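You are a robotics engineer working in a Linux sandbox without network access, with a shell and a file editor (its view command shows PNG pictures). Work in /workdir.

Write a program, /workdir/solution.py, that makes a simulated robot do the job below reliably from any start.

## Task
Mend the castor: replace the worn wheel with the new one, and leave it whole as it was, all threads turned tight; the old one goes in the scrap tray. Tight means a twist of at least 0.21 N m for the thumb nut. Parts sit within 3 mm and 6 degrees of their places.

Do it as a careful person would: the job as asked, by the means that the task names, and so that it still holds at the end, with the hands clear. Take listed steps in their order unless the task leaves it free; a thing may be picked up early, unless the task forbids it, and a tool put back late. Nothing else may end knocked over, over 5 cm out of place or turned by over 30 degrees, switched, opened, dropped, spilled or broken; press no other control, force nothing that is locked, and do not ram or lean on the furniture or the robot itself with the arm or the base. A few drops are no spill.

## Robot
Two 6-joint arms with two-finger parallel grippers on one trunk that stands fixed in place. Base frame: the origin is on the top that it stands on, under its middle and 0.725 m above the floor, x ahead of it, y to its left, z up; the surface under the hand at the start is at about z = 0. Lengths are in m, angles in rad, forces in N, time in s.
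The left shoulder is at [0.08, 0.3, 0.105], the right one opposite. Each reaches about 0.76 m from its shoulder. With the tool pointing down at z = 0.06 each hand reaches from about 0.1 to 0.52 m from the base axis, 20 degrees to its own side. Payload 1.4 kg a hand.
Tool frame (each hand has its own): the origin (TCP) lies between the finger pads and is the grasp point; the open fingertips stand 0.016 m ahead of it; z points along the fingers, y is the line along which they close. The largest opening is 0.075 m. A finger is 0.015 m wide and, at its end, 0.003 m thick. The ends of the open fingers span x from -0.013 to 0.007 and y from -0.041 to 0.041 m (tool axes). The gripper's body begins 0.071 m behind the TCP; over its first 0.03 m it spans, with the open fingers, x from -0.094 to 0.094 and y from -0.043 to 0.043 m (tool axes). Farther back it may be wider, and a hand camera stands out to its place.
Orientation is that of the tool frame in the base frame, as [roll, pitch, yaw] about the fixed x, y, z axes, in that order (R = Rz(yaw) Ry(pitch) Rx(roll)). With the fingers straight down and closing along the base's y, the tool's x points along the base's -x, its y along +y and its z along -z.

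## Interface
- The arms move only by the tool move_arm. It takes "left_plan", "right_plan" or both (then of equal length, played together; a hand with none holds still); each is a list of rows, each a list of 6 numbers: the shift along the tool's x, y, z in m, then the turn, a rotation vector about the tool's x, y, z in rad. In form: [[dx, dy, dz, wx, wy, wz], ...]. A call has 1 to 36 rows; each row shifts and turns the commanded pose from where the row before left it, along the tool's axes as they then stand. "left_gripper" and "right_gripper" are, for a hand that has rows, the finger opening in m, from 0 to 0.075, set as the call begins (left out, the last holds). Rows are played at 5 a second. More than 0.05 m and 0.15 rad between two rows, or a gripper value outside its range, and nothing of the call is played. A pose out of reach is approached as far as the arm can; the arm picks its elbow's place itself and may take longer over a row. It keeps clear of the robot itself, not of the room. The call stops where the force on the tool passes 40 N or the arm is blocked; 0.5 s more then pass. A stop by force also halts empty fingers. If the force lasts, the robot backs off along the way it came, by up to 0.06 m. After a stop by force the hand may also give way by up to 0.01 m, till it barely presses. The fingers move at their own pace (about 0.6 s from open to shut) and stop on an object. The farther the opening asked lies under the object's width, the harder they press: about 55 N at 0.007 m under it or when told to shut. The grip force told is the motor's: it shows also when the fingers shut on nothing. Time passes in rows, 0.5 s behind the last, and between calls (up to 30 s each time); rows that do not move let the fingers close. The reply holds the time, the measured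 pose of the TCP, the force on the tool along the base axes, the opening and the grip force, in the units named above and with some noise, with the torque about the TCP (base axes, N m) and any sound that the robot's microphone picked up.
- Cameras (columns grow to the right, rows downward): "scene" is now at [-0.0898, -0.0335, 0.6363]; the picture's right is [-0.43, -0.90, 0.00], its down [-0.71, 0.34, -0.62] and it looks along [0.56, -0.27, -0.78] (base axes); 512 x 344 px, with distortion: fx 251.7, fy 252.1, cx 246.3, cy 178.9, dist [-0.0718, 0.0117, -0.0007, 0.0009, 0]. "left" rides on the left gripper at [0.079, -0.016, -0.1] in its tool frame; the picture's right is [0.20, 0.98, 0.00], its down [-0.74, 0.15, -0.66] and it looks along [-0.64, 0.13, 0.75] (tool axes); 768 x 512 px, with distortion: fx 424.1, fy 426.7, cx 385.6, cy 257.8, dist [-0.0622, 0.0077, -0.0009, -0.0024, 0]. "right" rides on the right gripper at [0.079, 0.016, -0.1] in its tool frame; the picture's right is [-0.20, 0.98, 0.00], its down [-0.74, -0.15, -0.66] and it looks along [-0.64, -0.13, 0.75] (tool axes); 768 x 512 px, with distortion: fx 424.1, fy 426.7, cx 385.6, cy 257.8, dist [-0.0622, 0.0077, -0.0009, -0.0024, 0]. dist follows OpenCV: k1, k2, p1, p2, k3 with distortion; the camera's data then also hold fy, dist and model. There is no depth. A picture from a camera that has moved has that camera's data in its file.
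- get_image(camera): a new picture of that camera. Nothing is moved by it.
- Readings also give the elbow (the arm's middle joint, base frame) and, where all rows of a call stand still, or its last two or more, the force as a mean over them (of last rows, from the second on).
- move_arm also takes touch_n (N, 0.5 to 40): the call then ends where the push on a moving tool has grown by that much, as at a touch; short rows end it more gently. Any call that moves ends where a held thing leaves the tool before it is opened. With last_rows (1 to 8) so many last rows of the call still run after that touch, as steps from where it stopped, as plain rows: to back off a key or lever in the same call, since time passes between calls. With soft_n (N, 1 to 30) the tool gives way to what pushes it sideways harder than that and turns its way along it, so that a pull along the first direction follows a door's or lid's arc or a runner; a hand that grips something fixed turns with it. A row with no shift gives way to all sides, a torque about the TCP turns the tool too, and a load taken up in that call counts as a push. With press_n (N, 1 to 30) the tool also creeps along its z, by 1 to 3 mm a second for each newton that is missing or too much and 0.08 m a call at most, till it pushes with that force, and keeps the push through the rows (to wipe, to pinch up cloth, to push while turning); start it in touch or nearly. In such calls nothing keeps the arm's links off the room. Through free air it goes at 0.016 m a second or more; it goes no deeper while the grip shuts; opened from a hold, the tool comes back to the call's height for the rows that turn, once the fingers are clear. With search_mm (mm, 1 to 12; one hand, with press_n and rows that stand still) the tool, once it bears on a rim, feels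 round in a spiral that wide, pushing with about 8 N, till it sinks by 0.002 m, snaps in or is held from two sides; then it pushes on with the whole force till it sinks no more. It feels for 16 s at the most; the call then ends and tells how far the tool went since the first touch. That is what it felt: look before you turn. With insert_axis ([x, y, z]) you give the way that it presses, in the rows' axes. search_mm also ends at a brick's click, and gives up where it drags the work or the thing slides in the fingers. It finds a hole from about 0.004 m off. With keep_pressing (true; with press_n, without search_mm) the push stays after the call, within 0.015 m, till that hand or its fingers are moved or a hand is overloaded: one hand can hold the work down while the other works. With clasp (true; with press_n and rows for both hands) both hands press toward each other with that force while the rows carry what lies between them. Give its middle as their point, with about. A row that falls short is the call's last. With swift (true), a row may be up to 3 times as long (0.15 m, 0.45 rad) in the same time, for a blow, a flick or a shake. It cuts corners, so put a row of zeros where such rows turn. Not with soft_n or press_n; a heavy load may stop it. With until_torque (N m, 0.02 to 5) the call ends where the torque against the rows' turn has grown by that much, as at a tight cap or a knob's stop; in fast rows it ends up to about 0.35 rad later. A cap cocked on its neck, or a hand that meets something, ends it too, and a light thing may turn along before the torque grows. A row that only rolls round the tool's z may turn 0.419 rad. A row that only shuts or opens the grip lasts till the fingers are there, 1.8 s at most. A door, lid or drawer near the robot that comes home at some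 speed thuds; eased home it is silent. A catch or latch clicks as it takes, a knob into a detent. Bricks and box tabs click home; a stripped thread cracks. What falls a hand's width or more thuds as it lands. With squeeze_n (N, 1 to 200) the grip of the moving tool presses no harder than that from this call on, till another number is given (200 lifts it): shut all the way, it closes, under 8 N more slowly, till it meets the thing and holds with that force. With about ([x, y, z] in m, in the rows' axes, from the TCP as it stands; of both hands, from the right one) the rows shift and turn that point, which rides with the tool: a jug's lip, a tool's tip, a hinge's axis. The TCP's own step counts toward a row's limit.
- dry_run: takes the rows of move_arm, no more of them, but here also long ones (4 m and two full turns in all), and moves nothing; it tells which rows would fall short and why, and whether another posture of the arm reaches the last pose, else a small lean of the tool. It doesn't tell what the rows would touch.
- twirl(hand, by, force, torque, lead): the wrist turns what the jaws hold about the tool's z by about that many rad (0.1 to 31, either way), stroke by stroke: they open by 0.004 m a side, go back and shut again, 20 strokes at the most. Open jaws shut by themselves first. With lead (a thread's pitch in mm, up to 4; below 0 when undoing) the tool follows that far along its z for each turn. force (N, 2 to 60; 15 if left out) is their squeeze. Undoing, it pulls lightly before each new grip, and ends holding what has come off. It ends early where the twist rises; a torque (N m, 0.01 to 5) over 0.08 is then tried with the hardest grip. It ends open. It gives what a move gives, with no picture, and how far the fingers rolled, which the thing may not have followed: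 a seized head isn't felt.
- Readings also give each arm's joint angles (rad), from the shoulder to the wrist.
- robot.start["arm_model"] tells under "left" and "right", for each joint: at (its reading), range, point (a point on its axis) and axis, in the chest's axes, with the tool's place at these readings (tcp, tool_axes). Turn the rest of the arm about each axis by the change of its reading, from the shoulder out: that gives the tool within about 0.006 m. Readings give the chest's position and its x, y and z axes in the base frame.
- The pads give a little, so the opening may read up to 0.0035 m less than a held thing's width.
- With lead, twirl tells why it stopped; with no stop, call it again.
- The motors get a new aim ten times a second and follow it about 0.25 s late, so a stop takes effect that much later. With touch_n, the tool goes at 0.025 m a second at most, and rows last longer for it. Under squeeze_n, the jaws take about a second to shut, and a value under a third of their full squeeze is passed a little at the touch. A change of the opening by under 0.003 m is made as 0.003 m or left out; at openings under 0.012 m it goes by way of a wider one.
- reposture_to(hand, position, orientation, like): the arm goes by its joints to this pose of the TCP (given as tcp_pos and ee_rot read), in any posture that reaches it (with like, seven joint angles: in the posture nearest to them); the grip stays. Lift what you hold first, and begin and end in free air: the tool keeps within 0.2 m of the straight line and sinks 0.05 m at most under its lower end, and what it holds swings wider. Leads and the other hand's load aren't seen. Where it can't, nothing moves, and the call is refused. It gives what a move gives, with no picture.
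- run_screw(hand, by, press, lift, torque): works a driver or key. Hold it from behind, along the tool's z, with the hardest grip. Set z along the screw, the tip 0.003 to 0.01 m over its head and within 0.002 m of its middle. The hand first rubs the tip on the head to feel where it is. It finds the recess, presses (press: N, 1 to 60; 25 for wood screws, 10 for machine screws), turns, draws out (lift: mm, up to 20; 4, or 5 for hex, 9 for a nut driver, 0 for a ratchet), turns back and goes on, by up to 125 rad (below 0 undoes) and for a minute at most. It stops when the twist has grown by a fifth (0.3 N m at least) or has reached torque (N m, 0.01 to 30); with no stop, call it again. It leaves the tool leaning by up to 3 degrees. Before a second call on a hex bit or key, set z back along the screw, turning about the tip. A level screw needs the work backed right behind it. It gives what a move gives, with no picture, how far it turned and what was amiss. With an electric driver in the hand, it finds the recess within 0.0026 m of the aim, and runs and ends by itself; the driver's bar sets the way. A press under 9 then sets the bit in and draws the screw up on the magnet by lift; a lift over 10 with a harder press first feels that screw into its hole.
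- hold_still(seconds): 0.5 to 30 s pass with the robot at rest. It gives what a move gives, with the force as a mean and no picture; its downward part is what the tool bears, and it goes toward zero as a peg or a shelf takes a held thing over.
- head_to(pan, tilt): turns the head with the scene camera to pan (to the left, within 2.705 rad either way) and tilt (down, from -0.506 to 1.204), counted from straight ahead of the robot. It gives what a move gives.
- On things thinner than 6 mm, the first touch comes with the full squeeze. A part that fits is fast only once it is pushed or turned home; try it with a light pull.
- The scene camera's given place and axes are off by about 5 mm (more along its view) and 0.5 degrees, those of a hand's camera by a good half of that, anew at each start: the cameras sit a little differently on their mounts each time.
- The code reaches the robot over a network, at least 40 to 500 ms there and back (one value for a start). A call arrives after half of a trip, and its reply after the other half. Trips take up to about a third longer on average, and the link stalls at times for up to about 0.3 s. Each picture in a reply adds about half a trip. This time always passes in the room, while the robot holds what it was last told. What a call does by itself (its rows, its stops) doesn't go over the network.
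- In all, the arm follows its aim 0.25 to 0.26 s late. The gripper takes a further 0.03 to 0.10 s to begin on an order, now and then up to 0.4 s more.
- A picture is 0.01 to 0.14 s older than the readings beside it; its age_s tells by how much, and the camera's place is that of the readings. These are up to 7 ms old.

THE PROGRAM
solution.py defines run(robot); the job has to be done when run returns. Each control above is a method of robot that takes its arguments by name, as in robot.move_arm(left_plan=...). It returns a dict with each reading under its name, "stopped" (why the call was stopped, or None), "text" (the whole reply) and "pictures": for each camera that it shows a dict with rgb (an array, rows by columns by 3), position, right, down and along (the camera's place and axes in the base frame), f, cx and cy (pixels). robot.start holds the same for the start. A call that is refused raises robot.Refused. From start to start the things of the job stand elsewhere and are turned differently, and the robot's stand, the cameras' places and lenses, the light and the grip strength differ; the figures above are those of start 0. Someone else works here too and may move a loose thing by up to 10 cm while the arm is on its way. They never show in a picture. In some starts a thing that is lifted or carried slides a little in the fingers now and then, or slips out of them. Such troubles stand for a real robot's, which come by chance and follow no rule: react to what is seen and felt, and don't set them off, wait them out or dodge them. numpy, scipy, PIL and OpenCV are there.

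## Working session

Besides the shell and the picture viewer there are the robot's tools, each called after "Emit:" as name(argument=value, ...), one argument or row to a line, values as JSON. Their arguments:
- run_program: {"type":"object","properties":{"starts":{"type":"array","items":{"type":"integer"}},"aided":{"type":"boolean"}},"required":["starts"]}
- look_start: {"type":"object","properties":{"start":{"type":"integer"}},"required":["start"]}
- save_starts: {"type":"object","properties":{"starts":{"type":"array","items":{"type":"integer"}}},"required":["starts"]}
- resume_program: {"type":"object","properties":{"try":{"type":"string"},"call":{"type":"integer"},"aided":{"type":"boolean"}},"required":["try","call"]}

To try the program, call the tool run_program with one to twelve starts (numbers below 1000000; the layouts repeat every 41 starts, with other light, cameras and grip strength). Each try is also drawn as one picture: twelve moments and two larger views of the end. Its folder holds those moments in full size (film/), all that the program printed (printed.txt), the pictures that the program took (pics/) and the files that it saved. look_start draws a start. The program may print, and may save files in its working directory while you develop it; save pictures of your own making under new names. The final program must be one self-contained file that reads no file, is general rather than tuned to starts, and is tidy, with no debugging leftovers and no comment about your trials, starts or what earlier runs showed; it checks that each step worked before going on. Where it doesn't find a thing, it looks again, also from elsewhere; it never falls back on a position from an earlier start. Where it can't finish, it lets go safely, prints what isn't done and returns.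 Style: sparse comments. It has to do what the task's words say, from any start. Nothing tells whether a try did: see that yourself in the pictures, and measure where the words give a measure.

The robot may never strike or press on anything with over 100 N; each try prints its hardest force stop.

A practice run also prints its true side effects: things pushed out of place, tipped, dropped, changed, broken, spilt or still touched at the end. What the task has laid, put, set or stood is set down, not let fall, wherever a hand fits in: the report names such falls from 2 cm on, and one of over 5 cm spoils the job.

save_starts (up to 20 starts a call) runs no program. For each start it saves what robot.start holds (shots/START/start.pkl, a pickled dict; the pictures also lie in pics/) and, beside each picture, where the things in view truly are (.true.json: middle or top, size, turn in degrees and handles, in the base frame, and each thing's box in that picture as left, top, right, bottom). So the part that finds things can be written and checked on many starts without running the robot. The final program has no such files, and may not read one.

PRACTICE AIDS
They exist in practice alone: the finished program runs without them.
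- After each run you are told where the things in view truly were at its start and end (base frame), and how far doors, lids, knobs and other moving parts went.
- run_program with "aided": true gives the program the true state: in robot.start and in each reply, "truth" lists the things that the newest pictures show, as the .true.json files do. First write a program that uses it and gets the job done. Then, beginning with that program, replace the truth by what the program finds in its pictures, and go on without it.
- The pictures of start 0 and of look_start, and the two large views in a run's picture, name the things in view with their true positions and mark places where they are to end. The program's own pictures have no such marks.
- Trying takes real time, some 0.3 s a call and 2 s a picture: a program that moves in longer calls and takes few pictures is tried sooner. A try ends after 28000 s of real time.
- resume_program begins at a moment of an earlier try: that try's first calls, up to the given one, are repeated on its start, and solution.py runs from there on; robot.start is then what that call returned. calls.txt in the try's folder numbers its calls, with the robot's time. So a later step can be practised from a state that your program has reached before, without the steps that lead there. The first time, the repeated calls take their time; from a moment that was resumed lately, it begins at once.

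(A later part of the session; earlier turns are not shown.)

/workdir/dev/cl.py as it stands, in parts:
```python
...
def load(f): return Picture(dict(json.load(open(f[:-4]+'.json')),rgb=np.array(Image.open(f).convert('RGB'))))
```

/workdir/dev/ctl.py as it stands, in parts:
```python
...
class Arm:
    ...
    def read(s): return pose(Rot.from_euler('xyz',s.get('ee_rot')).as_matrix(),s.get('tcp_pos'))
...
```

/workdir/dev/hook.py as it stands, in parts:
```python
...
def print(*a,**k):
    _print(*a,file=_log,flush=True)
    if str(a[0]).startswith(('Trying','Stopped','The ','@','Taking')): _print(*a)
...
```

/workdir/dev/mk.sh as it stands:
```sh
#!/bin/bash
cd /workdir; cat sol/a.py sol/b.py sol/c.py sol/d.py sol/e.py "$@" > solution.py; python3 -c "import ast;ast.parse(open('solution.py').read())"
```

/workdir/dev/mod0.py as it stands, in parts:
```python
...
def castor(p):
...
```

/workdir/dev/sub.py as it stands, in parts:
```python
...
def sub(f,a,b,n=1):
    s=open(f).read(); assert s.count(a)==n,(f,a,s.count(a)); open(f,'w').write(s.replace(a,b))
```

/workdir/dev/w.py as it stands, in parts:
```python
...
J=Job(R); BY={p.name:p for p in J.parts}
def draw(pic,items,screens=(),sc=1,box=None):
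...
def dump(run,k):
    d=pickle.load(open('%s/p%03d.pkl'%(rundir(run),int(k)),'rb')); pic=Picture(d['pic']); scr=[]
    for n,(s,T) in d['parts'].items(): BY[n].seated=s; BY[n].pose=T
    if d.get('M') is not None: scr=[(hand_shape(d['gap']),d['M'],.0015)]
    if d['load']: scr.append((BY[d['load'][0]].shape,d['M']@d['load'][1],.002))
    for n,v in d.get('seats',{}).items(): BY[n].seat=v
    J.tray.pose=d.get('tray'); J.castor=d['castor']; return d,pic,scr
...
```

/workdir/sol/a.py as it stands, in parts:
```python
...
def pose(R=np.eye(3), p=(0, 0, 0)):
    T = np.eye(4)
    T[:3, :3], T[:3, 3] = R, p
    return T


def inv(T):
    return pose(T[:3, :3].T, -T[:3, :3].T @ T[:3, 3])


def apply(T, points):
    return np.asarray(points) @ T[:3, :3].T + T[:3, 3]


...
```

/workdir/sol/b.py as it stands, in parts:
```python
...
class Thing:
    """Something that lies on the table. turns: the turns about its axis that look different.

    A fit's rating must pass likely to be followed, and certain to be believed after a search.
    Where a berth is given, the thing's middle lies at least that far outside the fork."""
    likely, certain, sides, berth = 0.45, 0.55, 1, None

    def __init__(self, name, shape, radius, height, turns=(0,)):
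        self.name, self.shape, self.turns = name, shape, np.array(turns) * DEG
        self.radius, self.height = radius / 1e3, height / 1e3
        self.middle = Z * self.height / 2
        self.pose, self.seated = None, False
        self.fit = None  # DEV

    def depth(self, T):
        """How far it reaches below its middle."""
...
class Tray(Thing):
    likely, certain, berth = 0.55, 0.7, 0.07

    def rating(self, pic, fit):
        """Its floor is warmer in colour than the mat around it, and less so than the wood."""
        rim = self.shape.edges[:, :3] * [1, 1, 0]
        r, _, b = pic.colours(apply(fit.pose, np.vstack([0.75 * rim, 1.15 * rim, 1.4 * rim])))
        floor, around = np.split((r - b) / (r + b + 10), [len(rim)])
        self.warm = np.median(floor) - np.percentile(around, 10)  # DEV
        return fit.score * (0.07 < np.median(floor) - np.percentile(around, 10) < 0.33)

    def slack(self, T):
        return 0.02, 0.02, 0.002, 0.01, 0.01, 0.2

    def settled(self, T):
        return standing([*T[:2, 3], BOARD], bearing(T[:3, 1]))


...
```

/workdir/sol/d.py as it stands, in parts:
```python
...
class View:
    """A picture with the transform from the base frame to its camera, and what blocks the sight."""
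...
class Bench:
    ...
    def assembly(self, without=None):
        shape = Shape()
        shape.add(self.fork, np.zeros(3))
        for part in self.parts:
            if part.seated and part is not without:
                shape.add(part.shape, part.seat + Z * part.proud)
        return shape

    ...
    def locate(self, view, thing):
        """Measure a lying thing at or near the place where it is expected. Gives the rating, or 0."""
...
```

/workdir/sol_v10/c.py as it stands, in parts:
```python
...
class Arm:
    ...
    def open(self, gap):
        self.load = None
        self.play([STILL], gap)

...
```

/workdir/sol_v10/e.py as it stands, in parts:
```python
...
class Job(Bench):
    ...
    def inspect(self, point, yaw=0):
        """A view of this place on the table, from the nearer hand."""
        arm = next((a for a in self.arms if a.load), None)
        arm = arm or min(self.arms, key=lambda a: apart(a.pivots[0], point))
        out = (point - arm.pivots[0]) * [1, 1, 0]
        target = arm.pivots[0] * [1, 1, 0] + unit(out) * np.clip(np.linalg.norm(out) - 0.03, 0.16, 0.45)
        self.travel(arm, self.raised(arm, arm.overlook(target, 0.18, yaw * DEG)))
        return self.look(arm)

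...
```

```bash
cd /workdir; sed -n 400,780p sol/e.py
```

```text
    def pull_off(self, arm):
        """Lift the held part off its stud. Tells whether it came off."""
        part = arm.load
        for _ in range(2):
            self.lift(arm, part.free + 0.012 - arm.holding()[2, 3])
            if arm.holding()[2, 3] > part.free + 0.003:
                part.proud = 0
                return True
        return False

    def take(self, part):
        """Pick a part up, and off its stud if it is on it."""
        arm = self.pick(part)
        seated, part.seated = part.seated, False
        self.look(arm)
        part.lifted = True
        if not seated:
            self.lift(arm, 0.02)
        elif not self.pull_off(arm):
            raise Trouble(f'the {part.name} does not come off')
        return arm

    def lower(self, arm, P, low, step, steer=True):
        """Lower the held part along the upright through P. False if it bears before it is at low."""
        top = arm.holding()[2, 3]
        for z in np.linspace(top, low, max(1, round((top - low) / step)) + 1)[1:]:
            goal = arm.leaning(moved(P, Z * (z - P[2, 3])) @ inv(arm.load.offset))
            lag = (arm.aim - arm.reading())[:3, 3] + 0.3 * (arm.at() - goal)[:3, 3]
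            stop = arm.go(moved(goal, steer * np.clip(lag, -0.005, 0.005) * [1, 1, 0]), step=0.004)
            arm.descent.append(((arm.at() - goal)[2, 3], arm.sense('wrist_force')[2]))
            behind, push = arm.descent[-1] - np.median(arm.descent, axis=0)
            if TRACE: print('     z %.1f' % (z * 1e3), rel(self, arm.holding()[:3, 3]), arm.sense('wrist_force'), mm((arm.aim - arm.reading())[:3, 3]))
            if stop or behind > 0.006 or behind > 0.002 and push > 7:
                return False
        return True

    def let_go(self, arm):
        part = arm.load
        arm.go(moved(arm.at(), -0.0005 * Z))
        arm.open(part.gap)
        self.lift(arm, part.hover(arm.at() @ part.offset))

    def set_down(self, arm, Q, hover=0.018):
        part = arm.load
        if Q is None:
            raise Trouble(f'there is no room to put the {part.name} down')
        self.blocked.append(Q[:3, 3])
        self.travel(arm, arm.leaning(moved(Q, Z * hover) @ inv(part.offset)))
        self.look(arm)
        self.lower(arm, Q, Q[2, 3] - 0.016, 0.0025)
        if arm.holding()[2, 3] > Q[2, 3] + 0.009:
            raise Trouble(f'the {part.name} came down on something')
        self.blocked.pop()
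        part.pose = moved(Q, (arm.holding() - Q)[:3, 3] * [1, 1, 0])
        self.let_go(arm)
        self.follow(arm, part)

    def park(self, arm):
        places = (self.parking(arm, arm.load, arm.load.offset, ample=ample) for ample in (True, False))
        self.set_down(arm, next((Q for Q in places if Q is not None), None))

    def sidle(self, arm, P):
        """Look at the castor with the held wheel beside the axle, where it does not hide it."""
        out = (P[:3, 3] - arm.pivots[0]) * [1, 1, 0]
        beside = twist(np.r_[0, 0, 0, Z * 0.1 / np.linalg.norm(out)], arm.pivots[0]) @ moved(P, -0.04 * unit(out))
        arm.allow_for_sag()
        for z in (HIGH, 0.105):
            self.travel(arm, arm.leaning(moved(beside, Z * (z - P[2, 3])) @ inv(arm.load.offset)))
            self.look(arm)

    def thread_on(self, arm, low):
        """Bring the held part over its stud and lower it till it bears at this height.

        Where it bears too early, it is lifted and tried at the likeliest spot that is left."""
        part = arm.load
        P = self.on_stud(arm, part, part.offset, -0.01)
        if P is None:
            raise Trouble(f'the {part.name} sits badly in the fingers')
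        if isinstance(part, Wheel):
            self.sidle(arm, P)
        self.travel(arm, arm.leaning(moved(P, Z * (part.free + 0.015 - P[2, 3])) @ inv(part.offset)))
        self.look(arm)
        self.lower(arm, P, part.free + 0.004, 0.002)
        stages = [(part.free - 0.004, 0.0018, True), (part.entry + 0.005, 0.004, True),
                  (max(part.entry - 0.008, low - 0.002), 0.0018, True),
                  (low + 0.005, 0.006, False), (low - 0.012, 0.002, False)]
        spots = np.array([(x, y, 0) for x, y in product(np.linspace(-0.006, 0.006, 49), repeat=2)])
        odds, drift = (1 + (apart(spots, 0) / 0.002) ** 2) ** -2, 0
        for attempt in range(14):
            if attempt % 5 == 0:
                self.look(arm)
            spot = spots[odds.argmax()]
            Q = moved(P, spot - drift)
            for z, step, steer in stages:
                if z < arm.holding()[2, 3] - 0.001 and not self.lower(arm, Q, z, step, steer):
                    break
            borne = arm.holding()[:3, 3] - P[:3, 3] * [1, 1, 0]
            if borne[2] < low + 0.003:
                return
            catch = 0.0025 if borne[2] > part.entry + 0.015 else 0.001
            odds = odds * (1 - 0.95 * np.exp(-(apart(spots, borne) / catch) ** 4))
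            drift = np.clip(drift + 0.4 * (borne - spot) * [1, 1, 0], -0.0015, 0.0015)
            self.lift(arm, 0.012)
            self.lower(arm, moved(P, spots[odds.argmax()] - drift), borne[2] + 0.006, 0.002)
        raise Trouble(f'the {part.name} does not go on')

    def push_home(self, arm):
        """Press the held cap down on the axle till it snaps on."""
        P, rest = self.on_stud(arm, self.cap, self.cap.offset, -1), np.median(arm.descent, axis=0)[1]
        for z in np.arange(arm.holding()[2, 3] - 0.003, 0.085, -0.0015):
            stop = arm.go(arm.leaning(moved(P, Z * (z - P[2, 3])) @ inv(self.cap.offset)))
            if TRACE: print('     push %.1f' % (z * 1e3), rel(self, arm.holding()[:3, 3]), arm.sense('wrist_force'))
            pressed = arm.sense('wrist_force')[2] > min(rest + (16 if arm.snapped else 30), 36)
            if stop or pressed or apart(arm.holding()[:3, 3], P[:3, 3]) > 0.004:
                break
        if not arm.snapped:
            raise Trouble('the cap did not snap on')

    def standing_proud(self, arm, part):
        """By how much a part stands over its seat. None if it is not seen on its stud."""
        view, fits = self.look(arm), []
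        screens = self.screens(view, part)
        for z in np.arange(part.seat[2], part.free, 0.004):
            fits.append(refine(view.pic, part.shape, view.T @ self.seat(part, z), screens, part.middle,
                               [0.0005, 0.0005, 0.004, 0.01, 0.01, 0.01], axes=view.T[:3, :3], widest=4))
        fit = max(fits, key=lambda f: f.merit)
        part.fit = fit  # DEV
        if fit.score > 0.45:
            return (inv(view.T) @ fit.pose)[2, 3] - part.seat[2]

    def confirm(self, arm, part, proud, tolerance):
        seen = self.standing_proud(arm, part)
        if seen is None or not -0.004 < seen - proud < tolerance:
            raise Trouble(f'the {part.name} is not in its place')

    # ---- threads

    def nut_grip(self, arm, nut, z, yaw):
        point = self.seat(nut, z)[:3, 3]
        return arm.leaning(standing(point, arm.azimuth(point) + yaw * DEG) @ inv(nut.hold(0)))

    def swing(self, arm, nut, end, pace, climb=0.0, **options):
        """Turn the hand about the nut's stud to this yaw, by pace a row, in degrees."""
        start = arm.yaw()
        z, shares = self.seat(nut)[2, 3], np.linspace(0, 1, int(abs(end - start) / pace) + 2)[1:]
        path = [self.nut_grip(arm, nut, z + climb * k, start + (end - start) * k) for k in shares]
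        if pace > 8:
            return arm.go(*path, turn=0.44, swift=True, **options)
        return arm.go(*path, turn=0.149, **options)

    def straddle(self, nut):
        """Bring the nearer hand down around a nut."""
        P = self.seat(nut)
        arm = min(self.arms, key=lambda a: apart(a.pivots[0], P[:3, 3]))
        self.travel(arm, self.nut_grip(arm, nut, P[2, 3] + 0.025, 0), nut.gap)
        for rise in (0.006, 0):
            self.look(arm)
            if not arm.settle(self.nut_grip(arm, nut, P[2, 3] + rise, 0), 0.001 + rise / 4):
                raise Trouble(f'the hand does not get down around the {nut.name}')
        return arm

    def regrip(self, arm, nut, yaw, squeeze):
        """Turn the open hand back and grip the nut; higher up, if the fingertips catch the plate."""
        for _ in range(3):
            arm.must(self.swing(arm, nut, yaw, 21))
            if arm.grip(nut, squeeze, 0.0003):
                return
            arm.open(nut.width + 0.012)
            nut.proud += 0.0015
        raise Trouble(f'the fingers missed the {nut.name}')

    def loose(self, arm, nut):
        """Whether the gripped nut follows a light pull."""
        before, z, yaw = arm.at()[2, 3], self.seat(nut)[2, 3], arm.yaw()
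        arm.go(self.nut_grip(arm, nut, z + 0.005, yaw), step=0.002)
        rise = arm.at()[2, 3] - before
        print('   pull %.1f' % (rise * 1e3), arm.sense('wrist_force'))  # DEV
        arm.go(self.nut_grip(arm, nut, z, yaw), step=0.002)
        return rise > 0.0025

    def unscrew(self, nut):
        arm = self.straddle(nut)
        for stroke in range(20):
            self.regrip(arm, nut, -SWING, 45 if nut.proud < 2 * CLIMB else nut.squeeze)
            free = stroke == 0 and nut.proud > THREAD - 0.0015 and self.loose(arm, nut)
            if not free:
                stop = self.swing(arm, nut, SWING, 15 if stroke else 8, CLIMB)
                nut.proud = min(nut.proud + CLIMB, THREAD)
                if nut.proud < THREAD:
                    arm.must(stop)
                free = nut.proud >= THREAD and self.loose(arm, nut)
            arm.open(nut.width + 0.012)
            if free:
                self.swing(arm, nut, 0, 21)
                return
        raise Trouble(f'the {nut.name} does not come loose')

    def screw(self, nut):
        arm = self.straddle(nut)
        for stroke in range(20):
            self.regrip(arm, nut, SWING, nut.squeeze)
            press = 0.002 if stroke < 2 else 0
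            nut.proud -= press
            snug = self.swing(arm, nut, -SWING, 8, -CLIMB, until_torque=0.2)
            nut.proud = max(0, nut.proud + press - CLIMB)
            arm.open(nut.width + 0.012)
            if snug and self.tighten(arm, nut):
                nut.proud = 0
                self.swing(arm, nut, 0, 21)
                self.lift(arm, 0.025)
                return self.confirm(arm, nut, 0, 0.0015)
        raise Trouble(f'the {nut.name} does not get tight')

    def tighten(self, arm, nut):
        self.regrip(arm, nut, 45, 50)
        stop = self.swing(arm, nut, -45, 2.6, until_torque=TIGHT)
        if TRACE: state(arm, 'tight yaw %.1f' % yaw(arm))
        arm.open(nut.width + 0.012)
        return bool(stop) and 'torque' in stop

    # ---- the steps

    def remove(self, part):
        if part in self.nuts and part.seated:
            self.unscrew(part)
        if part.seated or part.pose is not None and part.foot(part.pose)[2] > 0.018 and self.plan(part):
            self.park(self.take(part))

    def gather(self, part):
        """Fetch a part that has fallen where the new wheel would cover it."""
        if part.pose is None:
            self.find(part)
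        if apart(part.pose[:3, 3], self.castor[:3, 3]) < 0.08:
            self.park(self.take(part))

    def scrapped(self):
        P = self.worn.pose
        return P is not None and apart(P[:3, 3], self.tray.pose[:3, 3]) < 0.03 and tilt(P) < 7 * DEG

    def scrap(self, wheel):
        self.find(self.tray)
        if not self.scrapped():
            arm = self.take(wheel)
            self.set_down(arm, self.in_tray(arm, wheel.offset), 0.035)
        if not self.scrapped():
            raise Trouble('the worn wheel does not lie in the scrap tray')

    def check(self, wheel):
        self.find(wheel)
        self.scrap(wheel)

    def mount(self, arm):
        part = arm.load
        proud = THREAD if part in self.nuts else 0
        arm.snapped = False
        self.thread_on(arm, part.seat[2] + (0.002 if part is self.cap else proud))
        if part is self.cap:
            self.push_home(arm)
        part.seated, part.proud = True, proud
        self.let_go(arm)
        self.confirm(arm, part, proud, 0.002)

    def take_upright(self, part):
        """Take a part; put it down and grip it anew till the grip serves for putting it on."""
        for _ in range(6):
            arm = self.take(part)
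            square = part.lean is None and apart(apply(inv(part.offset), PADS), 0) < 0.02
            if square and self.on_stud(arm, part, part.offset, -0.01) is not None:
                return arm
            self.park(arm)
        raise Trouble(f'no good grip on the {part.name} was found')

    def install(self, part):
        if not part.seated or part is self.cap or part.proud > 0.002 + THREAD * (part in self.nuts):
            self.mount(self.take_upright(part))
        if part in self.nuts:
            self.screw(part)

    # ---- when something goes wrong

    def put_aside(self, arm):
        """Park the held part, or leave it on its stud if it sticks there."""
        part, P = arm.load, arm.holding()
        if apart(P[:3, 3], self.seat(part)[:3, 3]) < 0.008 and P[2, 3] < part.free and not self.pull_off(arm):
            part.seated, part.proud = True, max(0, arm.holding()[2, 3] - part.seat[2])
            return self.let_go(arm)
        part.seated, part.proud = False, 0
        self.look(arm)
        if part is self.worn and not self.new.seated and self.on_stud(arm, part, part.offset, 0) is not None:
            self.mount(arm)
        else:
            self.park(arm)

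    def recover(self, part):
        """Get back to an empty hand and a known place of the part."""
        arm = self.busy or self.right
        if arm.load and not arm.lost():
            try:
                return self.put_aside(arm)
            except Slipped as trouble:
                print(f'{trouble}.')
        if arm.load:
            part.pose = standing(self.ground(arm.holding()[:3, 3]), heading_of(arm.at()))
        arm.open(max(part.gap, arm.sense('finger_gap')))
        self.lift(arm, 0.03)
        point = self.seat(part, 0.11)[:3, 3]
        self.travel(arm, self.raised(arm, arm.overlook(point, 0.07)))
        part.seated = False
        proud = self.standing_proud(arm, part)
        if proud is not None and not self.taken_by_other(part):
            part.seated, part.proud, part.pose = True, max(0, proud), None
        else:
            part.proud = 0
            self.seek(part)

    def taken_by_other(self, part):
        return any(p.seated and p is not part and (p.seat == part.seat).all() for p in self.parts)

    def persist(self, step, part):
        failures = 0
        while failures < 8:
            try:
                if failures:
                    self.recover(part)
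                return step(part)
            except (Trouble, self.robot.Refused) as trouble:
                if isinstance(trouble, Lost) and self.buried(part):
                    raise
                print(f'Trying again: {trouble}.')
                failures += 4 if isinstance(trouble, Lost) else 1
        raise Trouble(f'the {part.name} failed too often')

    def buried(self, part):
        """Whether a part may have fallen into or under the new wheel."""
        loose = isinstance(part, SmallPart) and not part.seated and not any(arm.load for arm in self.arms)
        near = part.pose is None or apart(part.pose[:3, 3], self.castor[:3, 3]) < 0.08
        return self.new.seated and loose and near

    def work(self):
        while self.steps:
            self.persist(*self.steps[0])
            del self.steps[0]

    def mend(self):
        self.survey()
        try:
            self.work()
        except Trouble as trouble:
            if not self.buried(self.steps[0][1]):
                raise
            print(f'Taking the new wheel off again: {trouble}.')
            self.steps = self.programme(self.remove, self.new)
            self.work()

    def withdraw(self):
        for arm in self.arms:
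            try:
                if arm.load and not arm.lost():
                    self.put_aside(arm)
                elif self.busy is arm:
                    arm.open(0.075)
                self.rest(arm)
            except (Trouble, self.robot.Refused) as trouble:
                print(f'The {arm.name} arm stays where it is: {trouble}.')


def run(robot):
    job = Job(robot)
    try:
        job.mend()
        print('The castor has its new wheel, and the worn one is in the scrap tray.')
    except (Trouble, robot.Refused) as trouble:
        left = ', '.join(f'{step.__name__} the {part.name}' for step, part in job.steps)
        print(f'Stopped: {trouble}. Not done: {left}.')
    job.withdraw()
```

```bash
for i in $(seq 1 50); do [ -f /tmp/bash_jobs.1000/b84b6991cdfc/rc ] && break; sleep 5; done; cat /tmp/a0.txt; echo; cat /tmp/a1.txt
```

```text
065_start164 0.68/100 [-31.07  -0.17] 0.17
053_start151 0.72/108 [-32.47  -0.16] 0.23
038_start0/p 0.72/105 [ 2.45 23.66] 0.25
65 [[0.53 0.66 0.68 0.77 0.85 0.91 0.93]
 [0.1  0.11 0.17 0.22 0.27 0.28 0.29]]

067_start246 0.52/76 [ 0.9  23.43] 0.28
066_start234 0.77/115 [-30.46   1.85] 0.21
065_start171 0.74/110 [-30.     0.64] 0.23
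065_start169 0.69/104 [-31.34   0.64] 0.19
059_start187 0.49/76 [-194.43   75.58] 0.24
052_start151 0.71/107 [-32.42  -0.23] 0.23
051_start133 0.77/115 [-30.09   2.84] 0.18
032_start65/ 0.49/75 [-315.16  832.58] 0.27
64 [[0.49 0.5  0.68 0.76 0.85 0.89 0.92]
 [0.13 0.14 0.18 0.22 0.26 0.28 0.29]]
```

```bash
cd /workdir; grep -n "def tray_shape" -A12 sol/b.py; cat dev/w.py | head -70; (timeout 500 python3 dev/t63.py false 0 > /tmp/f0.txt 2>&1 &) 
```

```text
72:def tray_shape():
73-    s = Shape(1.5)
74-    for k, out in enumerate((X, Y, -X, -Y)):
75-        along = np.cross(Z, out)
76-        s.line(83.2 * out - 71 * along + 26.5 * Z, 83.2 * out + 71 * along + 26.5 * Z, step=5)
77-        s.ring(12.2, 26.5, at=71 * (out + along)[:2], arc=(k * np.pi / 2, (k + 1) * np.pi / 2))
78-        s.solid([r * out + t * along + z * Z for r in (79, 83) for t in (-79, 79) for z in (0, 26)])
79-    return s
80-
81-
82-def finger_outline(gap):
83-    s = Shape(1.8)
84-    for side in (-1, 1):
# w.py run cols scale [box x0,y0,x1,y1|-] draw(0/1) idx...
import pickle,glob,sys
exec(''.join(open('/workdir/sol/%s.py'%k).read() for k in 'abcde'))
class R: start=pickle.load(open('/workdir/shots/0/start.pkl','rb')); Refused=KeyError
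J=Job(R); BY={p.name:p for p in J.parts}
def draw(pic,items,screens=(),sc=1,box=None):
    im=cv2.resize(pic.rgb[:,:,::-1],None,fx=sc,fy=sc,interpolation=cv2.INTER_CUBIC if sc>=1 else cv2.INTER_AREA)
    for k,(sh,T) in enumerate(items):
        i=visible(pic,sh,T,[o for o in screens if o[0] is not sh]); P=sh.seen(T)[0][i]
        for u in (pic.project(P)+.5)*sc-.5: cv2.circle(im,tuple(np.round(u*8).astype(int)),6,[(0,255,255),(255,0,255),(255,255,0),(0,255,0)][min(k,3)],-1,cv2.LINE_AA,3)
    if pic.size[0]>600: im=im[::-1,::-1]
    else: im=cv2.copyMakeBorder(im,0,int(512*sc)-im.shape[0]+1,0,int(768*sc)-im.shape[1]+1,0)[:round(512*sc),:round(768*sc)]
    if box: im=im[int(box[1]*sc):int(box[3]*sc),int(box[0]*sc):int(box[2]*sc)]
    return im.copy()
def rundir(r):
    r=str(r).split('_'); return sorted(glob.glob('/workdir/runs/%03d_start%s'%(int(r[0]),r[1] if len(r)>1 else '*')))[0]
def dump(run,k):
    d=pickle.load(open('%s/p%03d.pkl'%(rundir(run),int(k)),'rb')); pic=Picture(d['pic']); scr=[]
    for n,(s,T) in d['parts'].items(): BY[n].seated=s; BY[n].pose=T
    if d.get('M') is not None: scr=[(hand_shape(d['gap']),d['M'],.0015)]
    if d['load']: scr.append((BY[d['load'][0]].shape,d['M']@d['load'][1],.002))
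    for n,v in d.get('seats',{}).items(): BY[n].seat=v
    J.tray.pose=d.get('tray'); J.castor=d['castor']; return d,pic,scr
if __name__=='__main__':
    run,cols,sc=sys.argv[1],int(sys.argv[2]),float(sys.argv[3]); box=None if sys.argv[4]=='-' else list(map(int,sys.argv[4].split(','))); ims=[]
    for k in sys.argv[6:]:
        d,pic,scr=dump(*(k.split(':') if ':' in k else (run,k))); items=[]
        if int(sys.argv[5]):
            items=[(J.assembly(),d['T']@d['castor'])]+[s[:2] for s in scr[1:]]+[(p.shape,d['T']@p.pose) for p in J.parts+[J.tray] if not p.seated and p.pose is not None and not(d['load'] and d['load'][0]==p.name)]
        im=draw(pic,items,scr,sc,box); cv2.putText(im,k,(3,16),0,.6,(0,255,255),2); ims.append(im)
    while len(ims)%cols: ims.append(ims[0]*0)
    cv2.imwrite('/workdir/pics/m.png',np.vstack([np.hstack(ims[k:k+cols]) for k in range(0,len(ims),cols)]))
```

```bash
cd /workdir; cat > dev/t64.py <<'EOF'
import sys
items=sys.argv[1:]; sys.argv=sys.argv[:1]
exec(open('/workdir/dev/w.py').read().split("if __name__")[0])
np.set_printoptions(suppress=True,precision=2,linewidth=160)
tray=J.tray; TRUE=np.array([.01,-.335,.0086]); ims=[]
for it in items:
    run,k=it.split(':'); d,pic,scr=dump(run,k); old=tray.pose
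    tray.pose=J.castor@pose(p=TRUE+[.01,.005,0]); r=J.locate(View(pic,d['T'],scr),tray)
    print(it,r,(apply(inv(J.castor),tray.pose[:3,3])-TRUE)*1e3,(apply(inv(J.castor),old[:3,3])-TRUE)*1e3,d['load'] and d['load'][0])
    ims.append(draw(pic,[(J.assembly(),d['T']@J.castor),(tray.shape,d['T']@tray.pose),(tray.shape,d['T']@old)],scr,.8))
while len(ims)%2: ims.append(ims[0]*0)
cv2.imwrite('/workdir/pics/m.png',np.vstack([np.hstack(ims[k:k+2]) for k in range(0,len(ims),2)]))
EOF
python3 dev/t64.py 051_137:37 058_157:37 051_134:37
```

```text
051_137:37 0.8642738338776014 [-19.12  -2.04   0.  ] [-0.23  0.52 -0.39] None
058_157:37 0.7485833479892142 [-19.82  -3.84   0.  ] [-1.24  2.53  1.24] None
051_134:37 0.7807148265844339 [-24.97  -4.17   0.  ] [-4.32 -0.69  4.53] None
```

View /workdir/pics/m.png

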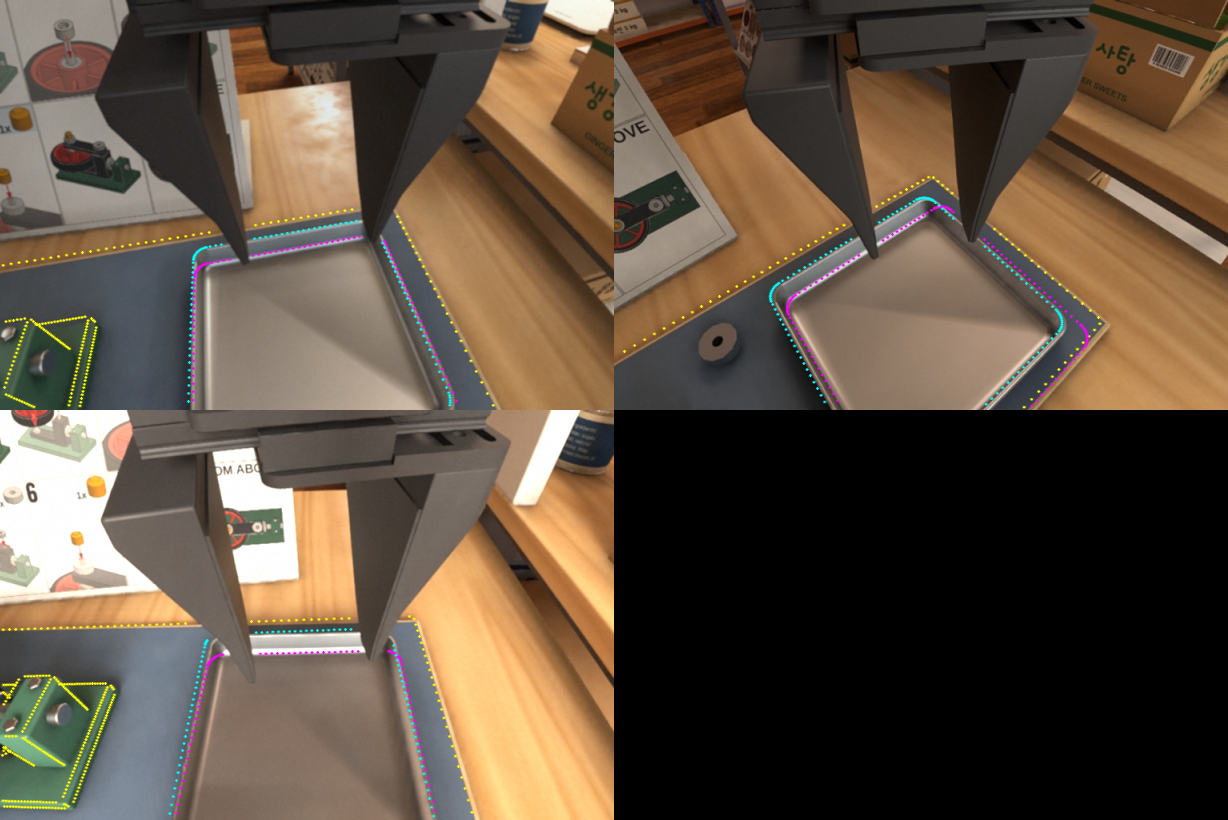

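```bash
cd /workdir; grep -n "def overlook" -A14 sol/c.py; grep -n "inspect(" sol/*.py dev/hook.py dev/e23.py; cat dev/e23.py; cat dev/sub.py; cat /tmp/f0.txt
```

```text
139:    def overlook(self, point, distance, yaw=0):
140-        """A pose that points at this place from above."""
141-        R = rot(Z * (self.azimuth(point) + yaw)) @ DOWN
142-        return self.leaning(pose(R, point + Z * distance), point if apart(point, self.pivots[0]) > 0.22 else None)
143-
144-    def play(self, rows, gap=None, **options):
145-        """Gives why the rows were not played to their end, or None."""
146-        if gap is not None:
147-            options[self.name + '_gripper'] = float(gap)
148-        for first in range(0, len(rows), 36):
149-            some = rows[first:first + 36]
150-            reply = self.job.now = self.job.robot.move_arm(**{self.name + '_plan': some}, **options)
151-            self.snapped |= 'snap' in reply['text'].partition('heard')[2].partition('\n')[0]
152-            stop = reply['stopped'] or next((key for key in reply if 'reach' in key), None)
153-            for row in some:
sol/e.py:118:    def inspect(self, point, yaw=0):
sol/e.py:136:            view = self.inspect(place, yaw)
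sol/e.py:140:                if self.locate(self.inspect(thing.pose[:3, 3], yaw), thing) > thing.certain:

def run(robot):
    j=Job(robot)
    try: j.survey()
    except Trouble as t: print('@ FAILED',t)
    print('@ tray',rel(j,j.tray.pose[:3,3]),'new',rel(j,j.new.pose[:3,3]),'t',j.now['clock']); show(j,'new wheel')
A,B,C,D,E=('/workdir/sol/%s.py'%k for k in 'abcde'); H='/workdir/dev/hook.py'
def sub(f,a,b,n=1):
    s=open(f).read(); assert s.count(a)==n,(f,a,s.count(a)); open(f,'w').write(s.replace(a,b))
065_start169/p141.pkl 0.57/44 [21.07 78.94] 0.18
058_start165/p002.pkl 0.77/38 [15.21 26.34] 0.23
058_start178/p004.pkl 0.66/33 [-244.02  555.13] 0.13
```

```bash
cd /workdir; cat > /tmp/e5.py <<'EOF'
import sys; sys.path.insert(0,'/workdir/dev')
from sub import *
sub(B,'''    Where a berth is given, the thing's middle lies at least that far outside the fork."""
    likely, certain, sides, berth = 0.45, 0.55, 1, None
''','''    Where a berth is given, the thing's middle lies at least that far outside the fork.
    A hand that stands short of its middle by the standoff sees all of it."""
    likely, certain, sides, berth, standoff = 0.45, 0.55, 1, None, 0.03
''')
sub(B,"likely, certain, berth = 0.55, 0.7, 0.07","likely, certain, berth, standoff = 0.55, 0.7, 0.07, 0.08")
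sub(E,'''    def inspect(self, point, yaw=0):
        """A view of this place on the table, from the nearer hand."""''','''    def inspect(self, point, yaw, standoff):
        """A view of this place on the table, from the nearer hand."""''')
sub(E,"np.clip(np.linalg.norm(out) - 0.03, 0.16, 0.45)","np.clip(np.linalg.norm(out) - standoff, 0.16, 0.45)")
sub(E,"view = self.inspect(place, yaw)","view = self.inspect(place, yaw, thing.standoff)")
sub(E,"self.inspect(thing.pose[:3, 3], yaw), thing)","self.inspect(thing.pose[:3, 3], yaw, thing.standoff), thing)")
EOF
python3 /tmp/e5.py && grep -n "inspect" dev/*.py | grep -v "^dev/t" | head; dev/mk.sh dev/hook.py dev/e23.py; python3 - <<'EOF'
import pickle,glob,json,numpy as np
# distance of the tray from the right shoulder over the layouts
ds=[]
for f in sorted(glob.glob('/workdir/shots/*/pics/*scene.true.json'))[:60]:
    t=json.load(open(f))
    t=t if isinstance(t,list) else t.get('things',t)
    for x in (t if isinstance(t,list) else t.values()):
        if 'tray' in json.dumps(x)[:60]: 
            p=np.array(x.get('middle',x.get('top'))); ds.append(np.hypot(p[0]-.08,p[1]+.3))
print(np.round(sorted(ds),2))
EOF
```

```text
dev/e22.py:16:_seek,_inspect=Job.seek,Job.inspect
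dev/e22.py:18:def inspect(j,*a):
dev/e22.py:21:    return _inspect(j,*a)
dev/e22.py:26:Job.seek,Job.inspect=seek,inspectTraceback (most recent call last):
  File "<stdin>", line 9, in <module>
IndexError: too many indices for array: array is 0-dimensional, but 1 were indexed
```

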